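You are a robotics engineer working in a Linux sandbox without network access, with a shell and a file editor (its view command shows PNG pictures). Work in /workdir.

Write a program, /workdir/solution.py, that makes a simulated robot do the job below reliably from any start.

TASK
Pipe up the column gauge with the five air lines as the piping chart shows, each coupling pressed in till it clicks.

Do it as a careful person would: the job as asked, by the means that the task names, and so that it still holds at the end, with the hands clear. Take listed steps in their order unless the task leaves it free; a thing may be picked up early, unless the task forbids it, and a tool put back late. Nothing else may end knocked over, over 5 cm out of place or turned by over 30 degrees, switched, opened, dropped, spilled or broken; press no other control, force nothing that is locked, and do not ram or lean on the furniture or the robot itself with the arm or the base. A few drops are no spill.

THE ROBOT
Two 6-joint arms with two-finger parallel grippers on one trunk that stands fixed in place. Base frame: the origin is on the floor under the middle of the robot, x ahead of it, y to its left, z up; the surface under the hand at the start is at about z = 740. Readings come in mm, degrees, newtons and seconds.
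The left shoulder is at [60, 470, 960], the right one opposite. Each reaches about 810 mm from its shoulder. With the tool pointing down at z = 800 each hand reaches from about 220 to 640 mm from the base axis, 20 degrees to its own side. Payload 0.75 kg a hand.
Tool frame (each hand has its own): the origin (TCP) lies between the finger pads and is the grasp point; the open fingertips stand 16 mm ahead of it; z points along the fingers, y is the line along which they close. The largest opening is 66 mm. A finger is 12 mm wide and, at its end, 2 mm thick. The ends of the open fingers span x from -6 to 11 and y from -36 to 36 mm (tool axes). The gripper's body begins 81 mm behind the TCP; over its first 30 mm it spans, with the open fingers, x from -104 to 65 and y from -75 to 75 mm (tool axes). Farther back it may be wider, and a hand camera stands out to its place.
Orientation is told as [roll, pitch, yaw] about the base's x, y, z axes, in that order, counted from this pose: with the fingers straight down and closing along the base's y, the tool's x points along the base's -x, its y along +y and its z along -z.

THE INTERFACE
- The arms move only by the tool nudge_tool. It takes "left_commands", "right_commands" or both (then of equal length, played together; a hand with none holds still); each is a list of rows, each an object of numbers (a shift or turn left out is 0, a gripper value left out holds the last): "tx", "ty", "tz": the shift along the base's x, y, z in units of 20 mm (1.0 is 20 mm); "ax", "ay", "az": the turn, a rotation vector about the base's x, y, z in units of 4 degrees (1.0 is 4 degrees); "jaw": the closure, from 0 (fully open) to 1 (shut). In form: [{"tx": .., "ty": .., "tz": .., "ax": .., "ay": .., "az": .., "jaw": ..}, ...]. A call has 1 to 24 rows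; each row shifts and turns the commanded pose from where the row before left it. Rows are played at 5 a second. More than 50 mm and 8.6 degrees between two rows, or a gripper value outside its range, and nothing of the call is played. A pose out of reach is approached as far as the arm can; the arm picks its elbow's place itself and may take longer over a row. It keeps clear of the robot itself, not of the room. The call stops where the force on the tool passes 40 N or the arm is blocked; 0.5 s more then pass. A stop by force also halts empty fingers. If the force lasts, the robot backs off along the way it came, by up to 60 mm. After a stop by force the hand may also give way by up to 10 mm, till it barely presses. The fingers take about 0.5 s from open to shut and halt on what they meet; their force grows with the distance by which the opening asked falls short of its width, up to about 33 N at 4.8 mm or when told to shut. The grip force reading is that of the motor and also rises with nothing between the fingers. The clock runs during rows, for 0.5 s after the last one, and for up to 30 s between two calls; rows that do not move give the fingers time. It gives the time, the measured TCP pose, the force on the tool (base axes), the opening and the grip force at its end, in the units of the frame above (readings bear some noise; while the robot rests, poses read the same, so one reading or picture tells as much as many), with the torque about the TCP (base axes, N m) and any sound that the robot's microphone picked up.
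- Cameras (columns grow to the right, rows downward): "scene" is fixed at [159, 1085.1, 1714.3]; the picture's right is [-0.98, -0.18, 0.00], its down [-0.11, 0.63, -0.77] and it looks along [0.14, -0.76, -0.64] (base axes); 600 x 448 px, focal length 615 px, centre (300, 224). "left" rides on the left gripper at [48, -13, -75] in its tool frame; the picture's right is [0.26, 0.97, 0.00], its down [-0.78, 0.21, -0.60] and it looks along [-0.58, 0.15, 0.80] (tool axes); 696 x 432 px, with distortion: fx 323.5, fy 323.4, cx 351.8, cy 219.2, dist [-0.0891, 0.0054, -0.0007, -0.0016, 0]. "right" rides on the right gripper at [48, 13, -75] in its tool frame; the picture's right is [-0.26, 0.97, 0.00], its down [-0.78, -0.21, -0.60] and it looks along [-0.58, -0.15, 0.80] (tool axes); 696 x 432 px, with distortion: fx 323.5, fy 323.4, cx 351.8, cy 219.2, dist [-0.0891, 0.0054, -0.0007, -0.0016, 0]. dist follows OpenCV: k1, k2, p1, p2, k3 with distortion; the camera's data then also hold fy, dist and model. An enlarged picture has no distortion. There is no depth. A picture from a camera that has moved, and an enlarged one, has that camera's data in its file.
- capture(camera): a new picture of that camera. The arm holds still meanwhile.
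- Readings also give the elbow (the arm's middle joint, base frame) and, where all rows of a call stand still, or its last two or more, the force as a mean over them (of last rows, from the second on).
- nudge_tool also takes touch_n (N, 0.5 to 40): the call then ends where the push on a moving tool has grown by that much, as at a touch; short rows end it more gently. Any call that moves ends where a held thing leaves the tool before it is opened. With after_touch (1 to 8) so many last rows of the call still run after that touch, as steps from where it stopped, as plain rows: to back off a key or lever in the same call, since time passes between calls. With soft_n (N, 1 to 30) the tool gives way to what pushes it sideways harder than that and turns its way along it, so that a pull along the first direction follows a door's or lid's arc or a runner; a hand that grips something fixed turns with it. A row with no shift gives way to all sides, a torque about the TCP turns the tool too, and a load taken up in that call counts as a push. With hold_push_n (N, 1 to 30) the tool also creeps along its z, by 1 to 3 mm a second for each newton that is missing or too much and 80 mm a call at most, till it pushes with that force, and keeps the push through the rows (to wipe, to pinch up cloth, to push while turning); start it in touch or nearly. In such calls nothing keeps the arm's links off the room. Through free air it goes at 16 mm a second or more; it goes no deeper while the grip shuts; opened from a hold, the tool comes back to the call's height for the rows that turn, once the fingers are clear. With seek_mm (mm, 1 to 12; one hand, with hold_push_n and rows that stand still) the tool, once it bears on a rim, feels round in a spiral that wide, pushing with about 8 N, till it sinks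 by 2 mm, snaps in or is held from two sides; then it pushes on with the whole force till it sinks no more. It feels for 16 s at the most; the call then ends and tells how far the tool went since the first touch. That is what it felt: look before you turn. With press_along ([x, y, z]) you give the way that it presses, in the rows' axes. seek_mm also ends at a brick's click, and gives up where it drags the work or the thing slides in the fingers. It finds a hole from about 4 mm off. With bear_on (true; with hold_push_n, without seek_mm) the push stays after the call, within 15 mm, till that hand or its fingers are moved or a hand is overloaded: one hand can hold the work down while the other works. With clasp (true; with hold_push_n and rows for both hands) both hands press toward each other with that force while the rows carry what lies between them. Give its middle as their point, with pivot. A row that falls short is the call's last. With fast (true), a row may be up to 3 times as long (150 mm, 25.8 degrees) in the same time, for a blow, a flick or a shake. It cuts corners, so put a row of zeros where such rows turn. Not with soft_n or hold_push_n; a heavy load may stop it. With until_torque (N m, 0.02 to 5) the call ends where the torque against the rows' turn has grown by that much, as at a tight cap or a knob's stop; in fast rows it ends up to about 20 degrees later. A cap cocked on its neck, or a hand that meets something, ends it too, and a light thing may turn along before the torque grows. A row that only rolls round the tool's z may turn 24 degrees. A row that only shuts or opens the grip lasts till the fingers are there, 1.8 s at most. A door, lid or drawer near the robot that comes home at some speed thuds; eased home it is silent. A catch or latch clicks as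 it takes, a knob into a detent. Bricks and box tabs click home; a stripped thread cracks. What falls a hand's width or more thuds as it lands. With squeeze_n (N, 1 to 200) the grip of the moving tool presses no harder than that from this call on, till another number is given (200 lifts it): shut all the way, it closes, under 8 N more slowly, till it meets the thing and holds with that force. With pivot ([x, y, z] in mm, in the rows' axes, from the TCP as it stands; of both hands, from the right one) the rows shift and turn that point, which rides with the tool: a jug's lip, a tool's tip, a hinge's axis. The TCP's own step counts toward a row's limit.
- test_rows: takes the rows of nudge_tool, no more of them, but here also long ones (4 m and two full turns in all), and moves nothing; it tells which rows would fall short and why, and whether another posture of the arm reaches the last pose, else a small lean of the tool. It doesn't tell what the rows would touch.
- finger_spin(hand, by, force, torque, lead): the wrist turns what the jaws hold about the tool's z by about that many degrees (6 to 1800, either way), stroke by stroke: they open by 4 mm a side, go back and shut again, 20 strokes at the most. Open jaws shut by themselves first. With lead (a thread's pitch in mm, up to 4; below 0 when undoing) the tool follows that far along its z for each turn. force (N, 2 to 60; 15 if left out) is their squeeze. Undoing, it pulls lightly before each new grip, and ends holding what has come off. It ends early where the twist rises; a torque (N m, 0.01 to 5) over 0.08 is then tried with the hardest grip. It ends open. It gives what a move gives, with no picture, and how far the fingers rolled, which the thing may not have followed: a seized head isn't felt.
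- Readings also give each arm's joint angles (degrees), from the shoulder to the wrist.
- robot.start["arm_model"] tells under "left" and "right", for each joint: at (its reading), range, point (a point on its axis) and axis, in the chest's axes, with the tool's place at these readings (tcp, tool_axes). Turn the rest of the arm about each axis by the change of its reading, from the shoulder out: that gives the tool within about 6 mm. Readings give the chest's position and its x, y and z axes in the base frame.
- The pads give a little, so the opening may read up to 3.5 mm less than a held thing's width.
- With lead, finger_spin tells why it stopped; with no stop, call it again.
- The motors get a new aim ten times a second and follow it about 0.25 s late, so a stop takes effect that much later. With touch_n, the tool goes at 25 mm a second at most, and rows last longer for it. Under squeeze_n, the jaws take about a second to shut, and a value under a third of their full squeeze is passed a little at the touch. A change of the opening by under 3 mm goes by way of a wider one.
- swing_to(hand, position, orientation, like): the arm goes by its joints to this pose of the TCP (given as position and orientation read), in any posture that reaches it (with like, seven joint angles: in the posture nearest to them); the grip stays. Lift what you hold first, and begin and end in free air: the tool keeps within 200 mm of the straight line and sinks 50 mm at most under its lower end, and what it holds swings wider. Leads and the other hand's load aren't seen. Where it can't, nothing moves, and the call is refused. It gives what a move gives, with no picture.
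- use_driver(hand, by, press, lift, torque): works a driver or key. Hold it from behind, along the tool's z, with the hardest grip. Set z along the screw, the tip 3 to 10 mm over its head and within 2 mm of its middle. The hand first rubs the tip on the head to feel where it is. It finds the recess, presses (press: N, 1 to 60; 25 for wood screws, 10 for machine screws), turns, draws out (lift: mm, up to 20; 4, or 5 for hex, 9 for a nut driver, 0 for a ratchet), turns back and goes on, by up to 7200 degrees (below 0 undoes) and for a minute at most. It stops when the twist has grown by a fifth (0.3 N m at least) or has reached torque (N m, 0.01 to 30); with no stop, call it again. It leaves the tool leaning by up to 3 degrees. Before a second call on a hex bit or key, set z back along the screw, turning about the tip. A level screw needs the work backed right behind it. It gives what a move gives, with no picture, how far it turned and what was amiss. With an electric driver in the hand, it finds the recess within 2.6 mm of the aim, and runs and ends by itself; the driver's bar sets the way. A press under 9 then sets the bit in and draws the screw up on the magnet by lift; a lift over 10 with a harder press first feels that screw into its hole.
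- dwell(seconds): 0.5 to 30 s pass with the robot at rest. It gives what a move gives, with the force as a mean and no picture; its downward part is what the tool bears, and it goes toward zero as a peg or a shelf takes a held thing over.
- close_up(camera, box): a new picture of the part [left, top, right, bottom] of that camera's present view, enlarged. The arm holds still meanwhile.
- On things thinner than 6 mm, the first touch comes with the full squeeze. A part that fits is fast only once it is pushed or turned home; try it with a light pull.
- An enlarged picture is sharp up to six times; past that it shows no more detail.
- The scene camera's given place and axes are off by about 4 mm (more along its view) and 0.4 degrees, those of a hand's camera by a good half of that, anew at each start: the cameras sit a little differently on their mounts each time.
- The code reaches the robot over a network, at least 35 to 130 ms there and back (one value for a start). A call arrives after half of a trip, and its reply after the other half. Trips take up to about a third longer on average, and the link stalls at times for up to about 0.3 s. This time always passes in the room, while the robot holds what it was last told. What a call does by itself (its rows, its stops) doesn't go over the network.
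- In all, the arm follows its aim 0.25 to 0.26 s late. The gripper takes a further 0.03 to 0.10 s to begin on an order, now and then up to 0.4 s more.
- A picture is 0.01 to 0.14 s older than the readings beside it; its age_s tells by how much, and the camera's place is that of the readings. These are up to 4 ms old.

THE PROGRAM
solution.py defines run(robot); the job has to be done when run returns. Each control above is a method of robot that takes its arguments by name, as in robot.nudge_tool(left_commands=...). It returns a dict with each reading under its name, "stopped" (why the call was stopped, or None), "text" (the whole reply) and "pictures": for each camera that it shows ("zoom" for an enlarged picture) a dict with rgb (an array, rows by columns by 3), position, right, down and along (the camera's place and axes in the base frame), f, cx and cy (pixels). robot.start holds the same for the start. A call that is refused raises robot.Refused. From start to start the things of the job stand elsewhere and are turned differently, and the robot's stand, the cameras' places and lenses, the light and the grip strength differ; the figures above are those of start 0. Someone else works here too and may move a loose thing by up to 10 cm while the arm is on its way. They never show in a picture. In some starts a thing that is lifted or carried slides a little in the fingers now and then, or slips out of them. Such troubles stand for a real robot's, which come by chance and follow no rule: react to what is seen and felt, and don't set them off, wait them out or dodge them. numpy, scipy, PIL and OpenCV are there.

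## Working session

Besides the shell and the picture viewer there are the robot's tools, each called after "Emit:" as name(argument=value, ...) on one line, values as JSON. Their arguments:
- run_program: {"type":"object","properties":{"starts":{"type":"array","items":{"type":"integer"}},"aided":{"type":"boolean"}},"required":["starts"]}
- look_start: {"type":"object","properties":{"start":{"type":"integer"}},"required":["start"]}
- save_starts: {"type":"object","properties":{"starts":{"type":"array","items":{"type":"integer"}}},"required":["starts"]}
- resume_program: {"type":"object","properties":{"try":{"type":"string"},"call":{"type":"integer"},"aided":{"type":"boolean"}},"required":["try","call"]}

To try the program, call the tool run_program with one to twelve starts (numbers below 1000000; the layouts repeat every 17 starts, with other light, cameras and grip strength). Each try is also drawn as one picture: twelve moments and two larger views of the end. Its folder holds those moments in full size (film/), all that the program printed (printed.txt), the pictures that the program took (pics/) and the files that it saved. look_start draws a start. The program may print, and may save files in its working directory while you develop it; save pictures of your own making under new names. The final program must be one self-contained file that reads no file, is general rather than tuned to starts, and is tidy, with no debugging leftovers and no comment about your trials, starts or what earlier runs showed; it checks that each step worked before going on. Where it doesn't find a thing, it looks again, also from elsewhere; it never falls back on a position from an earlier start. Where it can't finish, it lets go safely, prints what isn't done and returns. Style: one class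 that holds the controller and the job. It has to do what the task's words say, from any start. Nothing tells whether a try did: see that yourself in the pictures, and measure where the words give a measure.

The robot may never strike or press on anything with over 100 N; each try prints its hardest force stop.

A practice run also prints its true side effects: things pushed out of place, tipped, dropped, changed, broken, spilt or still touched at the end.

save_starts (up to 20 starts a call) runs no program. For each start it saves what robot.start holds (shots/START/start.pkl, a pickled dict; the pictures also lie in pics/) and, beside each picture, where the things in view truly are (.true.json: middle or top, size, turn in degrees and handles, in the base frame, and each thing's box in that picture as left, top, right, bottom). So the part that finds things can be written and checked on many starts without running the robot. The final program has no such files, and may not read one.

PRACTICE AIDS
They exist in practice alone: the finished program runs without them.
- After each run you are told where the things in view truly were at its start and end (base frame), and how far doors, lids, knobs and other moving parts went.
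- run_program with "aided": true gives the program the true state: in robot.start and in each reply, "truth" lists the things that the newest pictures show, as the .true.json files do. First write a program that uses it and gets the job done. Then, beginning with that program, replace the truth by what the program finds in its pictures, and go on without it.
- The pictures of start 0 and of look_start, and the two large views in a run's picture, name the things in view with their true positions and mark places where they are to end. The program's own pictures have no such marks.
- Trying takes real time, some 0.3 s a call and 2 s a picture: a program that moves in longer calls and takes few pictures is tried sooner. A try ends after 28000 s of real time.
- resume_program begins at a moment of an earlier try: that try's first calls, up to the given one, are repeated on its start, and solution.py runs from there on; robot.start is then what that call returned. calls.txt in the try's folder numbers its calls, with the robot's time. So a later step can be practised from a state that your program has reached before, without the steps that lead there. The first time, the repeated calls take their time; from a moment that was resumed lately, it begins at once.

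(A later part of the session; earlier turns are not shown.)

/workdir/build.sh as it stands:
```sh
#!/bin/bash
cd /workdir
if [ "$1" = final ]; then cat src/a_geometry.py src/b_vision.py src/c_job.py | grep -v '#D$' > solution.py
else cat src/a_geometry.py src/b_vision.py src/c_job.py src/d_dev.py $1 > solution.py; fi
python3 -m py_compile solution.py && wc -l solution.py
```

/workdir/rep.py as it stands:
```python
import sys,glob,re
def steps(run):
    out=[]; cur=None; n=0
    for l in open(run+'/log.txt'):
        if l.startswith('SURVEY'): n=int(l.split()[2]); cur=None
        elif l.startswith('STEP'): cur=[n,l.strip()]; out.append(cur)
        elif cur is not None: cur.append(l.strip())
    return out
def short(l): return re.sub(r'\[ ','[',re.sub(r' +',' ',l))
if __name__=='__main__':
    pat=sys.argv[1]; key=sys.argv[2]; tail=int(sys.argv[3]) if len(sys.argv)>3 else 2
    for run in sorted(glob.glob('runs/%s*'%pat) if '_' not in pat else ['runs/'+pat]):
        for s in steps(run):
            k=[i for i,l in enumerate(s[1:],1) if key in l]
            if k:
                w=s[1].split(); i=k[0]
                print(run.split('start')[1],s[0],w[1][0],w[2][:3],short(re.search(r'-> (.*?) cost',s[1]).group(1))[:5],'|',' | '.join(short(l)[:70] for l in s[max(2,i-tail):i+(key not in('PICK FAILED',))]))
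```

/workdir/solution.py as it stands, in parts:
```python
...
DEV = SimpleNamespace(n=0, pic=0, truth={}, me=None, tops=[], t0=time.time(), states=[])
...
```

Emit:
run_program(starts=[386,387,388,389,390,391,392,393,394,395,396,402])

```text
start 386: the program ran to its end; ended at 1022 s after 912 calls; force stops 0; side effects: none; picture: runs/045_start386/film.png
truly, at the start (base frame, mm): black air line middle [286.0, 245.0, 743.0]; black coupling middle [284.0, 417.0, 747.0], turned -2.0 degrees; black coupling middle [288.0, 74.0, 747.0], turned -2.0 degrees; blue air line middle [405.0, -182.0, 745.0]; blue coupling middle [449.0, -8.0, 747.0], turned 166.0 degrees; blue coupling middle [386.0, -362.0, 747.0], turned -6.0 degrees; yellow air line middle [458.0, -18.0, 742.0]; yellow coupling middle [472.0, 263.0, 747.0], turned -5.0 degrees; yellow coupling middle [445.0, -299.0, 747.0], turned -5.0 degrees; red air line middle [399.0, 126.0, 744.0]; red coupling middle [351.0, 331.0, 747.0], turned 6.0 degrees; red coupling middle [436.0, -79.0, 747.0], turned -178.0 degrees; green air line middle [392.0, 25.0, 742.0]; green coupling middle [430.0, 293.0, 747.0], turned -8.0 degrees; green coupling middle [354.0, -243.0, 747.0], turned -14.0 degrees
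truly, at the end (base frame, mm): black air line middle [565.0, 355.0, 871.0]; black coupling middle [540.0, 400.0, 789.0], turned 55.0 degrees; black coupling middle [540.0, 285.0, 789.0], turned -170.0 degrees; blue air line middle [559.0, 157.0, 878.0]; blue coupling middle [540.0, 100.0, 790.0], turned -91.0 degrees; blue coupling middle [540.0, 230.0, 789.0], turned -120.0 degrees; yellow air line middle [599.0, -147.0, 864.0]; yellow coupling middle [540.0, 40.0, 790.0], turned 4.0 degrees; yellow coupling middle [540.0, -285.0, 789.0], turned -155.0 degrees; red air line middle [529.0, -123.0, 803.0]; red coupling middle [540.0, -20.0, 789.0], turned -39.0 degrees; red coupling middle [540.0, -195.0, 789.0], turned -146.0 degrees; green air line middle [535.0, -242.0, 808.0]; green coupling middle [540.0, -80.0, 789.0], turned -26.0 degrees; green coupling middle [540.0, -375.0, 789.0], turned 163.0 degrees
RESULT 10 10 misses 0 0

start 387: the program ran to its end; ended at 1703 s after 1468 calls; force stops 1, the hardest at 46 N; side effects: none; picture: runs/045_start387/film.png
truly, at the start (base frame, mm): black air line middle [368.0, 214.0, 743.0]; black coupling middle [354.0, 385.0, 747.0], turned 3.0 degrees; black coupling middle [382.0, 43.0, 747.0], turned -2.0 degrees; blue air line middle [342.0, -115.0, 745.0]; blue coupling middle [407.0, 26.0, 747.0], turned 121.0 degrees; blue coupling middle [363.0, -290.0, 747.0], turned 8.0 degrees; yellow air line middle [470.0, 0.0, 742.0]; yellow coupling middle [468.0, 282.0, 747.0], turned -2.0 degrees; yellow coupling middle [471.0, -281.0, 747.0], turned -2.0 degrees; red air line middle [314.0, 11.0, 744.0]; red coupling middle [282.0, 220.0, 747.0], turned 9.0 degrees; red coupling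 middle [315.0, -197.0, 747.0], turned 172.0 degrees; green air line middle [431.0, -54.0, 742.0]; green coupling middle [436.0, 217.0, 747.0], turned -4.0 degrees; green coupling middle [426.0, -326.0, 747.0], turned -4.0 degrees
truly, at the end (base frame, mm): black air line middle [564.0, 346.0, 874.0]; black coupling middle [540.0, 400.0, 789.0], turned 26.0 degrees; black coupling middle [540.0, 285.0, 789.0], turned -176.0 degrees; blue air line middle [534.0, 116.0, 810.0]; blue coupling middle [540.0, 230.0, 789.0], turned -30.0 degrees; blue coupling middle [540.0, 100.0, 789.0], turned -4.0 degrees; yellow air line middle [529.0, -148.0, 788.0]; yellow coupling middle [540.0, 40.0, 789.0], turned -44.0 degrees; yellow coupling middle [540.0, -285.0, 789.0], turned 168.0 degrees; red air line middle [530.0, -42.0, 806.0]; red coupling middle [540.0, -20.0, 791.0], turned 15.0 degrees; red coupling middle [540.0, -195.0, 790.0], turned -89.0 degrees; green air line middle [622.0, -232.0, 835.0]; green coupling middle [540.0, -80.0, 789.0], turned 2.0 degrees; green coupling middle [540.0, -375.0, 790.0], turned 162.0 degrees
What the hand held has slipped from its fingers.
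What the hand held has slipped from its fingers.
RESULT 10 10 misses 0 0

start 388: the program ran to its end; ended at 1061 s after 890 calls; force stops 0; side effects: none; picture: runs/045_start388/film.png
truly, at the start (base frame, mm): black air line middle [379.0, 209.0, 743.0]; black coupling middle [332.0, 374.0, 747.0], turned 14.0 degrees; black coupling middle [426.0, 44.0, 747.0], turned 13.0 degrees; blue air line middle [314.0, -273.0, 743.0]; blue coupling middle [285.0, -94.0, 747.0], turned 7.0 degrees; blue coupling middle [342.0, -453.0, 747.0], turned 7.0 degrees; yellow air line middle [449.0, -24.0, 742.0]; yellow coupling middle [441.0, 257.0, 747.0], turned -1.0 degrees; yellow coupling middle [458.0, -305.0, 747.0], turned -1.0 degrees; red air line middle [359.0, 54.0, 743.0]; red coupling middle [336.0, 264.0, 747.0], turned 5.0 degrees; red coupling middle [381.0, -157.0, 747.0], turned 5.0 degrees; green air line middle [384.0, -71.0, 742.0]; green coupling middle [373.0, 200.0, 747.0], turned -1.0 degrees; green coupling middle [395.0, -342.0, 747.0], turned 0.0 degrees
truly, at the end (base frame, mm): black air line middle [568.0, 347.0, 873.0]; black coupling middle [540.0, 400.0, 789.0], turned 18.0 degrees; black coupling middle [540.0, 285.0, 790.0], turned -179.0 degrees; blue air line middle [565.0, 147.0, 874.0]; blue coupling middle [540.0, 230.0, 789.0], turned -7.0 degrees; blue coupling middle [540.0, 100.0, 789.0], turned 173.0 degrees; yellow air line middle [581.0, -115.0, 893.0]; yellow coupling middle [540.0, 40.0, 789.0], turned -3.0 degrees; yellow coupling middle [540.0, -285.0, 789.0], turned -148.0 degrees; red air line middle [578.0, -96.0, 884.0]; red coupling middle [540.0, -20.0, 790.0], turned 10.0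 degrees; red coupling middle [540.0, -195.0, 789.0], turned -177.0 degrees; green air line middle [572.0, -272.0, 874.0]; green coupling middle [540.0, -80.0, 789.0], turned 5.0 degrees; green coupling middle [540.0, -375.0, 789.0], turned 126.0 degrees
What the hand held has slipped from its fingers.
RESULT 10 10 misses 1 1

start 389: the program ran to its end; ended at 1090 s after 945 calls; force stops 0; side effects: none; picture: runs/045_start389/film.png
truly, at the start (base frame, mm): black air line middle [353.0, 243.0, 743.0]; black coupling middle [393.0, 410.0, 747.0], turned -17.0 degrees; black coupling middle [312.0, 77.0, 747.0], turned -8.0 degrees; blue air line middle [363.0, -239.0, 743.0]; blue coupling middle [325.0, -61.0, 747.0], turned 10.0 degrees; blue coupling middle [401.0, -416.0, 747.0], turned 10.0 degrees; yellow air line middle [441.0, -33.0, 743.0]; yellow coupling middle [446.0, 242.0, 747.0], turned 172.0 degrees; yellow coupling middle [454.0, -311.0, 747.0], turned 0.0 degrees; red air line middle [345.0, 35.0, 744.0]; red coupling middle [275.0, 232.0, 747.0], turned 31.0 degrees; red coupling middle [369.0, -173.0, 747.0], turned -176.0 degrees; green air line middle [444.0, 129.0, 743.0]; green coupling middle [452.0, 396.0, 747.0], turned -9.0 degrees; green coupling middle [414.0, -136.0, 747.0], turned -16.0 degrees
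truly, at the end (base frame, mm): black air line middle [565.0, 349.0, 873.0]; black coupling middle [540.0, 400.0, 789.0], turned 53.0 degrees; black coupling middle [540.0, 285.0, 789.0], turned -178.0 degrees; blue air line middle [563.0, 152.0, 876.0]; blue coupling middle [540.0, 230.0, 789.0], turned 3.0 degrees; blue coupling middle [540.0, 101.0, 789.0], turned 145.0 degrees; yellow air line middle [518.0, -88.0, 786.0]; yellow coupling middle [540.0, 40.0, 789.0], turned -38.0 degrees; yellow coupling middle [540.0, -285.0, 789.0], turned -178.0 degrees; red air line middle [577.0, -100.0, 881.0]; red coupling middle [540.0, -20.0, 789.0], turned 15.0 degrees; red coupling middle [540.0, -195.0, 789.0], turned -85.0 degrees; green air line middle [506.0, -220.0, 783.0]; green coupling middle [540.0, -80.0, 789.0], turned 0.0 degrees; green coupling middle [540.0, -375.0, 789.0], turned 165.0 degrees
RESULT 10 10 misses 0 0

start 390: the program ran to its end; ended at 1000 s after 870 calls; force stops 0; side effects: none; picture: runs/045_start390/film.png
truly, at the start (base frame, mm): black air line middle [420.0, 138.0, 743.0]; black coupling middle [451.0, 306.0, 747.0], turned -12.0 degrees; black coupling middle [408.0, -33.0, 747.0], turned 1.0 degrees; blue air line middle [319.0, -284.0, 743.0]; blue coupling middle [335.0, -103.0, 747.0], turned -7.0 degrees; blue coupling middle [302.0, -464.0, 747.0], turned -7.0 degrees; yellow air line middle [439.0, -55.0, 742.0]; yellow coupling middle [443.0, 227.0, 747.0], turned -5.0 degrees; yellow coupling middle [440.0, -336.0, 747.0], turned -1.0 degrees; red air line middle [359.0, 31.0, 743.0]; red coupling middle [342.0, 240.0, 747.0], turned -3.0 degrees; red coupling middle [380.0, -177.0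, 747.0], turned -4.0 degrees; green air line middle [370.0, -17.0, 743.0]; green coupling middle [397.0, 253.0, 747.0], turned -11.0 degrees; green coupling middle [339.0, -287.0, 747.0], turned -10.0 degrees
truly, at the end (base frame, mm): black air line middle [541.0, 259.0, 816.0]; black coupling middle [540.0, 235.0, 789.0], turned 8.0 degrees; black coupling middle [540.0, 350.0, 789.0], turned -136.0 degrees; blue air line middle [546.0, 88.0, 808.0]; blue coupling middle [540.0, 180.0, 789.0], turned 81.0 degrees; blue coupling middle [540.0, 50.0, 789.0], turned -162.0 degrees; yellow air line middle [525.0, -197.0, 784.0]; yellow coupling middle [540.0, -10.0, 789.0], turned -53.0 degrees; yellow coupling middle [540.0, -335.0, 789.0], turned 167.0 degrees; red air line middle [579.0, -164.0, 878.0]; red coupling middle [540.0, -70.0, 790.0], turned -30.0 degrees; red coupling middle [540.0, -245.0, 789.0], turned 169.0 degrees; green air line middle [528.0, -293.0, 809.0]; green coupling middle [540.0, -130.0, 789.0], turned -46.0 degrees; green coupling middle [540.0, -425.0, 789.0], turned 146.0 degrees
RESULT 10 10 misses 0 0

start 391: the program ran to its end; ended at 953 s after 851 calls; force stops 0; side effects: none; picture: runs/045_start391/film.png
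truly, at the start (base frame, mm): black air line middle [349.0, 240.0, 743.0]; black coupling middle [378.0, 409.0, 747.0], turned -12.0 degrees; black coupling middle [321.0, 71.0, 747.0], turned -12.0 degrees; blue air line middle [350.0, -181.0, 743.0]; blue coupling middle [328.0, -2.0, 747.0], turned 10.0 degrees; blue coupling middle [378.0, -359.0, 747.0], turned 2.0 degrees; yellow air line middle [421.0, -67.0, 742.0]; yellow coupling middle [441.0, 213.0, 747.0], turned -6.0 degrees; yellow coupling middle [411.0, -346.0, 747.0], turned -10.0 degrees; red air line middle [349.0, 23.0, 743.0]; red coupling middle [362.0, 234.0, 747.0], turned -7.0 degrees; red coupling middle [320.0, -185.0, 747.0], turned -99.0 degrees; green air line middle [439.0, 55.0, 744.0]; green coupling middle [482.0, 293.0, 747.0], turned -9.0 degrees; green coupling middle [280.0, -1.0, 747.0], turned 141.0 degrees
truly, at the end (base frame, mm): black air line middle [569.0, 346.0, 871.0]; black coupling middle [540.0, 400.0, 790.0], turned 20.0 degrees; black coupling middle [540.0, 285.0, 789.0], turned -180.0 degrees; blue air line middle [560.0, 152.0, 878.0]; blue coupling middle [540.0, 230.0, 790.0], turned 3.0 degrees; blue coupling middle [540.0, 100.0, 790.0], turned 174.0 degrees; yellow air line middle [533.0, -130.0, 822.0]; yellow coupling middle [540.0, 40.0, 789.0], turned -2.0 degrees; yellow coupling middle [540.0, -285.0, 789.0], turned 179.0 degrees; red air line middle [571.0, -122.0, 887.0]; red coupling middle [540.0, -20.0, 789.0], turned -13.0 degrees; red coupling middle [540.0, -195.0, 789.0], turned -179.0 degrees; green air line middle [564.0, -232.0, 822.0]; green coupling middle [540.0, -80.0, 789.0], turned 3.0 degrees; green coupling middle [540.0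, -375.0, 789.0], turned 161.0 degrees
RESULT 10 10 misses 0 0

start 392: the program ran to its end; ended at 1028 s after 915 calls; force stops 0; side effects: none; picture: runs/045_start392/film.png
truly, at the start (base frame, mm): black air line middle [364.0, 326.0, 744.0]; black coupling middle [377.0, 497.0, 747.0], turned -5.0 degrees; black coupling middle [335.0, 158.0, 747.0], turned -27.0 degrees; blue air line middle [323.0, 1.0, 743.0]; blue coupling middle [289.0, 179.0, 747.0], turned 9.0 degrees; blue coupling middle [357.0, -177.0, 747.0], turned 9.0 degrees; yellow air line middle [432.0, 27.0, 742.0]; yellow coupling middle [468.0, 306.0, 747.0], turned -12.0 degrees; yellow coupling middle [397.0, -252.0, 747.0], turned -12.0 degrees; red air line middle [416.0, 214.0, 744.0]; red coupling middle [452.0, 422.0, 747.0], turned -14.0 degrees; red coupling middle [358.0, 12.0, 747.0], turned -61.0 degrees; green air line middle [380.0, 174.0, 742.0]; green coupling middle [331.0, 439.0, 747.0], turned 3.0 degrees; green coupling middle [405.0, -95.0, 747.0], turned 0.0 degrees
truly, at the end (base frame, mm): black air line middle [561.0, 448.0, 875.0]; black coupling middle [540.0, 500.0, 789.0], turned -32.0 degrees; black coupling middle [540.0, 385.0, 789.0], turned -155.0 degrees; blue air line middle [568.0, 247.0, 870.0]; blue coupling middle [540.0, 330.0, 790.0], turned 19.0 degrees; blue coupling middle [540.0, 200.0, 789.0], turned 160.0 degrees; yellow air line middle [600.0, -51.0, 867.0]; yellow coupling middle [540.0, 140.0, 789.0], turned 7.0 degrees; red air line middle [520.0, 31.0, 811.0]; red coupling middle [540.0, -95.0, 789.0], turned 61.0 degrees; red coupling middle [540.0, 80.0, 789.0], turned -177.0 degrees; green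 air line middle [521.0, -85.0, 799.0]; green coupling middle [540.0, -275.0, 789.0], turned -5.0 degrees; green coupling middle [540.0, 20.0, 789.0], turned 180.0 degrees
RESULT 10 10 misses 0 0

start 393: the program ran to its end; ended at 1018 s after 848 calls; force stops 0; side effects: none; picture: runs/045_start393/film.png
truly, at the start (base frame, mm): black air line middle [363.0, 237.0, 743.0]; black coupling middle [394.0, 406.0, 747.0], turned -19.0 degrees; black coupling middle [331.0, 69.0, 747.0], turned -15.0 degrees; blue air line middle [377.0, -252.0, 743.0]; blue coupling middle [382.0, -70.0, 747.0], turned -3.0 degrees; blue coupling middle [373.0, -433.0, 747.0], turned -3.0 degrees; yellow air line middle [359.0, -6.0, 742.0]; yellow coupling middle [399.0, 273.0, 747.0], turned -15.0 degrees; yellow coupling middle [319.0, -284.0, 747.0], turned -14.0 degrees; red air line middle [321.0, 178.0, 743.0]; red coupling middle [338.0, 389.0, 747.0], turned -6.0 degrees; red coupling middle [304.0, -32.0, 747.0], turned -6.0 degrees; green air line middle [370.0, -6.0, 744.0]; green coupling middle [357.0, 264.0, 747.0], turned -82.0 degrees; green coupling middle [359.0, -277.0, 747.0], turned -5.0 degrees
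truly, at the end (base frame, mm): black air line middle [535.0, 325.0, 842.0]; black coupling middle [490.0, 285.0, 789.0], turned -3.0 degrees; black coupling middle [490.0, 400.0, 790.0], turned -150.0 degrees; blue air line middle [468.0, 125.0, 814.0]; blue coupling middle [490.0, 230.0, 789.0], turned -65.0 degrees; blue coupling middle [490.0, 100.0, 789.0], turned -152.0 degrees; yellow air line middle [490.0, -95.0, 804.0]; yellow coupling middle [490.0, 40.0, 789.0], turned 2.0 degrees; yellow coupling middle [490.0, -285.0, 789.0], turned -90.0 degrees; red air line middle [460.0, -76.0, 798.0]; red coupling middle [490.0, -20.0, 789.0], turned 5.0 degrees; red coupling middle [490.0, -195.0, 789.0], turned -123.0 degrees; green air line middle [571.0, -228.0, 832.0]; green coupling middle [490.0, -80.0, 789.0], turned 36.0 degrees; green coupling middle [490.0, -375.0, 790.0], turned 122.0 degrees
RESULT 10 10 misses 0 0

start 394: the program ran to its end; ended at 1176 s after 1002 calls; force stops 0; side effects: none; picture: runs/045_start394/film.png
truly, at the start (base frame, mm): black air line middle [414.0, 229.0, 743.0]; black coupling middle [453.0, 395.0, 747.0], turned -15.0 degrees; black coupling middle [375.0, 62.0, 747.0], turned -16.0 degrees; blue air line middle [427.0, -252.0, 743.0]; blue coupling middle [480.0, -79.0, 747.0], turned -19.0 degrees; blue coupling middle [371.0, -425.0, 747.0], turned -26.0 degrees; yellow air line middle [509.0, -159.0, 742.0]; yellow coupling middle [517.0, 122.0, 747.0], turned -4.0 degrees; yellow coupling middle [500.0, -441.0, 747.0], turned -4.0 degrees; red air line middle [419.0, -29.0, 743.0]; red coupling middle [428.0, 182.0, 747.0], turned -2.0 degrees; red coupling middle [391.0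, -237.0, 747.0], turned -16.0 degrees; green air line middle [448.0, -51.0, 743.0]; green coupling middle [468.0, 220.0, 747.0], turned -5.0 degrees; green coupling middle [430.0, -321.0, 747.0], turned -8.0 degrees
truly, at the end (base frame, mm): black air line middle [617.0, 249.0, 872.0]; black coupling middle [590.0, 300.0, 789.0], turned 42.0 degrees; black coupling middle [590.0, 185.0, 789.0], turned -174.0 degrees; blue air line middle [604.0, 99.0, 854.0]; blue coupling middle [590.0, 130.0, 789.0], turned -174.0 degrees; blue coupling middle [590.0, 0.0, 789.0], turned -169.0 degrees; yellow air line middle [599.0, -257.0, 812.0]; yellow coupling middle [590.0, -60.0, 789.0], turned -89.0 degrees; yellow coupling middle [590.0, -385.0, 789.0], turned 157.0 degrees; red air line middle [628.0, -201.0, 884.0]; red coupling middle [590.0, -120.0, 789.0], turned 30.0 degrees; red coupling middle [590.0, -295.0, 789.0], turned 161.0 degrees; green air line middle [597.0, -298.0, 819.0]; green coupling middle [590.0, -180.0, 789.0], turned 3.0 degrees; green coupling middle [590.0, -475.0, 789.0], turned -147.0 degrees
RESULT 10 10 misses 0 0

start 395: the program ran to its end; ended at 929 s after 795 calls; force stops 0; side effects: none; picture: runs/045_start395/film.png
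truly, at the start (base frame, mm): black air line middle [385.0, 362.0, 743.0]; black coupling middle [408.0, 532.0, 747.0], turned -10.0 degrees; black coupling middle [363.0, 192.0, 747.0], turned -10.0 degrees; blue air line middle [409.0, -147.0, 743.0]; blue coupling middle [382.0, 33.0, 747.0], turned 2.0 degrees; blue coupling middle [431.0, -327.0, 747.0], turned -1.0 degrees; yellow air line middle [497.0, 90.0, 742.0]; yellow coupling middle [507.0, 372.0, 747.0], turned -5.0 degrees; yellow coupling middle [488.0, -191.0, 747.0], turned -4.0 degrees; red air line middle [414.0, 46.0, 743.0]; red coupling middle [418.0, 256.0, 747.0], turned -8.0 degrees; red coupling middle [382.0, -159.0, 747.0], turned -108.0 degrees; green air line middle [447.0, 51.0, 742.0]; green coupling middle [464.0, 322.0, 747.0], turned -4.0 degrees; green coupling middle [430.0, -220.0, 747.0], turned -3.0 degrees
truly, at the end (base frame, mm): black air line middle [613.0, 401.0, 874.0]; black coupling middle [590.0, 450.0, 789.0], turned 56.0 degrees; black coupling middle [590.0, 335.0, 789.0], turned -164.0 degrees; blue air line middle [625.0, 205.0, 869.0]; blue coupling middle [590.0, 280.0, 789.0], turned 13.0 degrees; blue coupling middle [590.0, 150.0, 789.0], turned 177.0 degrees; yellow air line middle [576.0, -71.0, 805.0]; yellow coupling middle [590.0, 90.0, 789.0], turned -8.0 degrees; yellow coupling middle [590.0, -235.0, 789.0], turned 172.0 degrees; red air line middle [621.0, -72.0, 887.0]; red coupling middle [590.0, 30.0, 789.0], turned -7.0 degrees; red coupling middle [590.0, -145.0, 789.0], turned 179.0 degrees; green air line middle [582.0, -190.0, 807.0]; green coupling middle [590.0, -30.0, 789.0], turned -21.0 degrees; green coupling middle [590.0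, -325.0, 789.0], turned 167.0 degrees
RESULT 10 10 misses 0 0

start 396: the program ran to its end; ended at 1096 s after 913 calls; force stops 0; side effects: none; picture: runs/045_start396/film.png
truly, at the start (base frame, mm): black air line middle [346.0, 295.0, 743.0]; black coupling middle [369.0, 465.0, 747.0], turned -7.0 degrees; black coupling middle [325.0, 124.0, 747.0], turned -6.0 degrees; blue air line middle [307.0, -182.0, 743.0]; blue coupling middle [323.0, -2.0, 747.0], turned -10.0 degrees; blue coupling middle [292.0, -363.0, 747.0], turned -8.0 degrees; yellow air line middle [450.0, -27.0, 742.0]; yellow coupling middle [468.0, 254.0, 747.0], turned -6.0 degrees; yellow coupling middle [432.0, -308.0, 747.0], turned -6.0 degrees; red air line middle [329.0, -86.0, 745.0]; red coupling middle [346.0, 29.0, 747.0], turned -84.0 degrees; red coupling middle [376.0, -252.0, 747.0], turned 171.0 degrees; green air line middle [403.0, 59.0, 744.0]; green coupling middle [431.0, 329.0, 747.0], turned -6.0 degrees; green coupling middle [413.0, -208.0, 747.0], turned -156.0 degrees
truly, at the end (base frame, mm): black air line middle [561.0, 351.0, 875.0]; black coupling middle [540.0, 400.0, 789.0], turned 54.0 degrees; black coupling middle [540.0, 285.0, 789.0], turned -166.0 degrees; blue air line middle [573.0, 155.0, 871.0]; blue coupling middle [540.0, 230.0, 790.0], turned 12.0 degrees; blue coupling middle [540.0, 100.0, 789.0], turned -178.0 degrees; yellow air line middle [595.0, -145.0, 873.0]; yellow coupling middle [540.0, 40.0, 789.0], turned 7.0 degrees; yellow coupling middle [540.0, -285.0, 789.0], turned -164.0 degrees; red air line middle [512.0, -114.0, 799.0]; red coupling middle [540.0, -20.0, 789.0], turned 2.0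 degrees; red coupling middle [540.0, -195.0, 790.0], turned 139.0 degrees; green air line middle [513.0, -196.0, 791.0]; green coupling middle [540.0, -80.0, 789.0], turned 2.0 degrees; green coupling middle [540.0, -375.0, 789.0], turned 159.0 degrees
RESULT 10 10 misses 0 0

start 402: the program ran to its end; ended at 903 s after 780 calls; force stops 0; side effects: none; picture: runs/045_start402/film.png
truly, at the start (base frame, mm): black air line middle [432.0, 253.0, 743.0]; black coupling middle [443.0, 425.0, 747.0], turned -6.0 degrees; black coupling middle [421.0, 82.0, 747.0], turned -6.0 degrees; blue air line middle [383.0, -253.0, 744.0]; blue coupling middle [320.0, -83.0, 747.0], turned -77.0 degrees; blue coupling middle [447.0, -422.0, 747.0], turned 17.0 degrees; yellow air line middle [450.0, -11.0, 742.0]; yellow coupling middle [448.0, 270.0, 747.0], turned -2.0 degrees; yellow coupling middle [452.0, -293.0, 747.0], turned -2.0 degrees; red air line middle [347.0, -43.0, 743.0]; red coupling middle [351.0, 169.0, 747.0], turned -5.0 degrees; red coupling middle [327.0, -252.0, 747.0], turned -6.0 degrees; green air line middle [377.0, 14.0, 743.0]; green coupling middle [385.0, 286.0, 747.0], turned -4.0 degrees; green coupling middle [366.0, -257.0, 747.0], turned -155.0 degrees
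truly, at the end (base frame, mm): black air line middle [566.0, 298.0, 872.0]; black coupling middle [540.0, 350.0, 789.0], turned 36.0 degrees; black coupling middle [540.0, 235.0, 789.0], turned -179.0 degrees; blue air line middle [561.0, 125.0, 878.0]; blue coupling middle [540.0, 180.0, 790.0], turned -36.0 degrees; blue coupling middle [540.0, 50.0, 789.0], turned -156.0 degrees; yellow air line middle [525.0, -199.0, 785.0]; yellow coupling middle [540.0, -10.0, 789.0], turned -58.0 degrees; yellow coupling middle [540.0, -335.0, 789.0], turned 164.0 degrees; red air line middle [577.0, -150.0, 884.0]; red coupling middle [540.0, -70.0, 789.0], turned 31.0 degrees; red coupling middle [540.0, -245.0, 789.0], turned 175.0 degrees; green air line middle [553.0, -312.0, 819.0]; green coupling middle [540.0, -130.0, 789.0], turned -62.0 degrees; green coupling middle [540.0, -425.0, 789.0], turned 147.0 degrees
RESULT 10 10 misses 0 0
```

```bash
cd /workdir; python3 - <<'E'
from rep import steps,short
for s in steps('runs/045_start387'):
    print(s[0],short(s[1])[5:120])
    keep=[short(l)[:75] for l in s[2:] if l.split()[0] in ('STOP','HEARD','press','PLUG','PICK','pulled','travel','swept','covered','drawn','SEATED','REACH')]
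    print('      ',' | '.join(keep))
E
python3 rep.py 045 FAILED 3; grep -h "   pulled" runs/045*/log.txt
```

```text
22 left black [382.3 48.2] -> A cost 6.4 rank 11.3 lean 33 skew 0 tilt 0 tail 0 az 5.5 ahead 130 drag None
       press True 5 [-0.6 0.5 -3.4] [4.6 -1.4 10.1]
85 right green [428.3 -319.1] -> WIDTH cost 20.0 rank 20.6 lean 33 skew 0 tilt 0 tail 0 az -14.5 ahead 130 drag [439.2
       press False 6 [-0.4 0.2 -2.2] [0.5 -0.8 16. ] | press True 2 [-0.8 -1.3 -3.3] [0.4 -0.1 13. ]
172 right green [421.3 -42.4] -> 3 cost 0.0 rank 36 lean 33 skew 0 tilt 0 tail 0 az 0.5 ahead 130 drag None
       press True 4 [-0.6 -0.2 -7. ] [5.4 3.5 13.1]
231 right yellow [475.8 -277.4] -> RING cost 34.7 rank 17.9 lean 33 skew 6 tilt 0 tail 0 az -9.5 ahead 130 drag [369.2 
       covered 0.94 | press False 5 [0.2 -0.1 -4.3] [3.6 -0.3 13.4] | press True 3 [-0.3 -1.9 -4.3] [1.6 1.2 15.8]
315 right yellow [425.3 -14.4] -> 1 cost 3.5 rank 36 lean 33 skew 0 tilt 0 tail 0 az 15.5 ahead 130 drag None
       press False 3 [0.5 0.4 -5.1] [1.3 1.8 13.2] | press True 2 [-0.7 1.2 -2.3] [1.7 0.8 11.4]
400 left black [350.7 377.6] -> (array([327.4, 333.6]), 168) cost 48.1 rank 0.0 lean 18 skew 0 tilt 0 tail 0
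       
436 left black [328.5 331.9] -> BLOW cost 1.9 rank 0 lean 33 skew 0 tilt 0 tail 0 az 25.5 ahead 130 drag None
       press True 5 [-0.7 0.3 -3.5] [6.1 -0.4 10.4]
491 left red [281.4 221.5] -> 2 cost 1.2 rank 56.3 lean 33 skew 0 tilt 0 tail 0 az -9.5 ahead 130 drag None
       press True 3 [0.2 0.3 -6.4] [5.2 -4. 11. ]
546 right blue [464.3 28.5] -> (array([329. , 133.6]), 94) cost 47.5 rank 22.5 lean 33 skew 0 tilt 0 tail 0
       REACH call 564 right hand out of reach, approached as far as the arm can: r | travel True [109. -96.7 -13.8] [-2.1 0.2 -44.3] [53.1, 41.5, 0.0, 71.6, -3. | REACH call 570 right hand out of reach, approached as far as the arm can: r | REACH call 576 right hand out of reach, approached as far as the arm can: r
581 right blue [453.7 27.8] -> (array([435.6, -65.5]), -28) cost 117.5 rank 15.0 lean 33 skew 0 tilt 0 tail 0
       
617 left blue [459. -66.9] -> B cost 20.4 rank 55.0 lean 33 skew 0 tilt 0 tail 0 az 5.5 ahead 130 drag [362. 373.9]
       covered 1.00 | press False 5 [0. 0.5 -0.9] [0.5 0.6 14.8] | press True 4 [0.1 3.5 -5.8] [4.8 -2.2 15.6]
707 left red [437.7 218.9] -> (array([331. , -106.4]), -216) cost 71.6 rank 0.0 lean 33 skew 180 tilt 0 tail 0
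       
743 right red [314.7 -105. ] -> BORE cost 0.4 rank 0 lean 33 skew 0 tilt 0 tail 0 az -4.5 ahead 130 drag None
       press True 5 [-0.8 -0.3 -8.5] [5.6 2.4 10.9]
803 left blue [477.9 -16.3] -> (array([329.3, 93.6]), -146) cost 85.9 rank 0.0 lean 18 skew 0 tilt 20 tail 0
       
842 left blue [395.3 83.1] -> (array([328.7, 173.6]), -164) cost 47.0 rank 15.0 lean 18 skew 0 tilt 0 tail 0
       
874 left blue [474.4 126.5] -> (array([294. , 133.3]), -158) cost 48.5 rank 30.0 lean -15 skew 0 tilt 0 tail 0
       travel True [30.2 2.3 15.4] [2.7 -3.2 -0.4] [59.7, 19.6, 0.0, 100.1, -21.9,
907 left blue [434.1 95.9] -> (array([328. , 253.6]), 175) cost 48.9 rank 45.0 lean 0 skew 0 tilt 0 tail 0
       STOP call 922 stopped in row 12 (left hand): the force on the tool passed i | travel False [29.7 -74. 18.2] [-4.3 -5.1 -10.4] [43.5, 15.4, 0.0, 103.9, 0.
938 left blue [427.2 123.9] -> (array([293.4, 213.3]), -175) cost 48.8 rank 60.0 lean 0 skew 0 tilt 0 tail 0
       STOP call 956 stopped in row 11 (left hand): the held thing left the tool;  | travel False [15. -9.3 13.2] [-1. -0.9 0.1] [45.9, 10.2, 0.0, 112.5, 0.1, 5
971 left blue [475.8 156.4] -> (array([364.7, 53.9]), -134) cost 51.1 rank 75.0 lean -15 skew 0 tilt 0 tail 0
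       
1004 left blue [399.9 75.1] -> AIR cost 12.0 rank 0 lean 33 skew 12 tilt 0 tail 0 az 0.5 ahead 130 drag None
       press False 3 [0.3 0.2 -3.4] [0.1 -0.6 14.9] | press False 5 [0.4 0.5 -0.7] [-1.7 2.2 27. ] | REACH call 1079 left hand out of reach, approached as far as the arm can: r | press False 7 [0.9 -1.1 -0.8] [-1.9 2.1 31.3] | REACH call 1112 left hand out of reach, approached as far as the arm can: r | press False 7 [0.5 -0.5 -0.5] [-1.1 1.6 30.6] | REACH call 1141 left hand out of reach, approached as far as the arm can: r | drawn [-3.5 0.1 1.9] [17.7, -17.0, -15.7] 13.0
1176 left latch AIR
       press False 5 [0.4 0.2 -2.7] [-0.9 0.9 26.4] | REACH call 1209 left hand out of reach, approached as far as the arm can: r | press False 7 [0.8 -0.6 -1.2] [0.6 -0.8 31.1] | press False 7 [1.5 -0.3 -1.2] [-1.8 3.4 31.9] | REACH call 1272 left hand out of reach, approached as far as the arm can: r | drawn [-3.3 0. -0. ] [17.1, -16.4, -17.7] 12.5
1307 left latch AIR
       press False 6 [-0.1 1.4 -2.7] [-1.9 1.2 28.1] | REACH call 1337 left hand out of reach, approached as far as the arm can: r | press False 7 [1.2 -0.2 -1.1] [-0.9 0.9 32.6] | press False 7 [0.8 0.1 -1.3] [-1. 1.1 30.9] | drawn [2.6 1.3 32.7] [3.3, -3.2, -2.5] 12.7 | press True 4 [0.3 -0.2 -7.3] [3.1 -2.6 13. ] | SEATED B*:0.31 AIR*:0.04 1*:0.17 2*:0.15 3*:0.22 BORE*:0.35 | SEATED BLOW*:0.31 A*:0.31 B*:0.30 | SEATED BORE*:0.34 RING*:0.26 WIDTH*:0.39 | SEATED AIR*:0.11 1*:0.17 2*:0.20 3*:0.18 BORE*:0.38
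388 135 r yel RING | touch [0.4 0.9 1.4] True [-1.5, -0.1, 3.3] | width 12.7 | STOP call 156 stopped in row 8 (right hand): the held thing left the t | PICK FAILED 0.0
388 395 r gre WIDTH | press False 0 [0. 0. 0.] [-0.6 -0.2 1.6] | pulled [-5.1 -1.7 5.2] [-0.5, -0.3, -2.3] | held 0.70 [3.8 0.3 11.6] [0.5 82.7 -0.4] | PLUG FAILED 12.9
   pulled [-5.1 -1.7  5.2] [-0.5, -0.3, -2.3]
   pulled [-1.4 -1.3 17.7] [0.0, 1.3, -2.0]
   pulled [-5.4  1.5  4.5] [-1.0, 0.1, -2.7]
```

View /workdir/runs/045_start387/film.png

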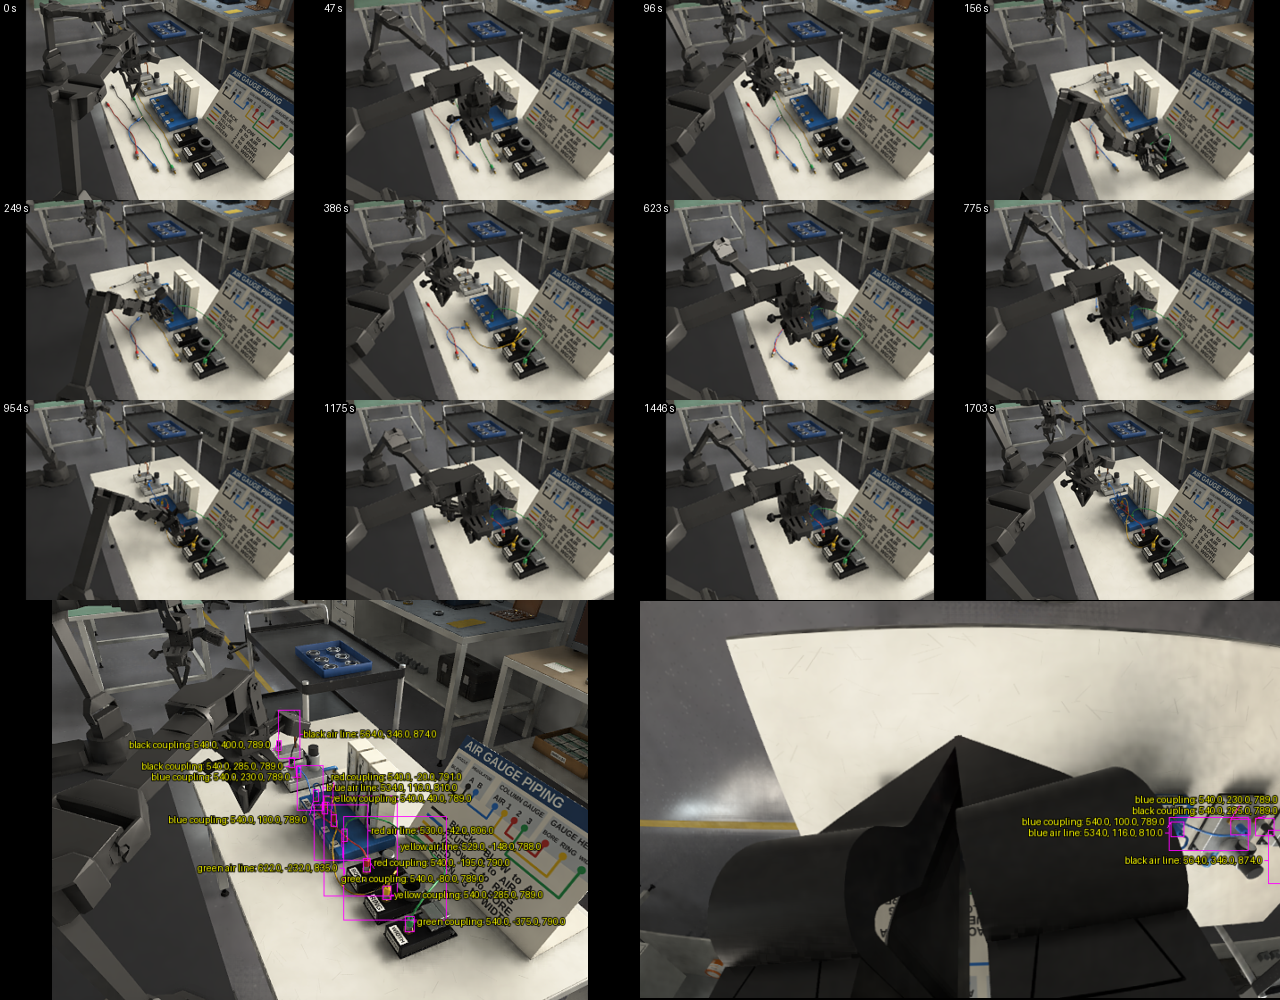

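```bash
cd /workdir && ./build.sh final && cp solution.py final_v2.py && md5sum solution.py && diff final_v1.py final_v2.py; grep -c "dbg\|DEV\|#D" solution.py; awk 'length>120' solution.py | wc -l; python3 -c "print([(n,n%17) for n in [397,398,399,400,401,403,404,405,406,407,412,411]])"
```

```text
1657 solution.py
81bfc8b898ec857fda78bb3e70733c66  solution.py
1446c1446,1448
<             self.move(hand, mouth + 15 * UP, step=6)
---
>             for _ in range(3):                              # the soft joints may swallow most of a pull
>                 if self.pose(hand)[0][2] < mouth[2] + 3:
>                     self.move(hand, mouth + 15 * UP, step=6)
0
0
[(397, 6), (398, 7), (399, 8), (400, 9), (401, 10), (403, 12), (404, 13), (405, 14), (406, 15), (407, 16), (412, 4), (411, 3)]
```

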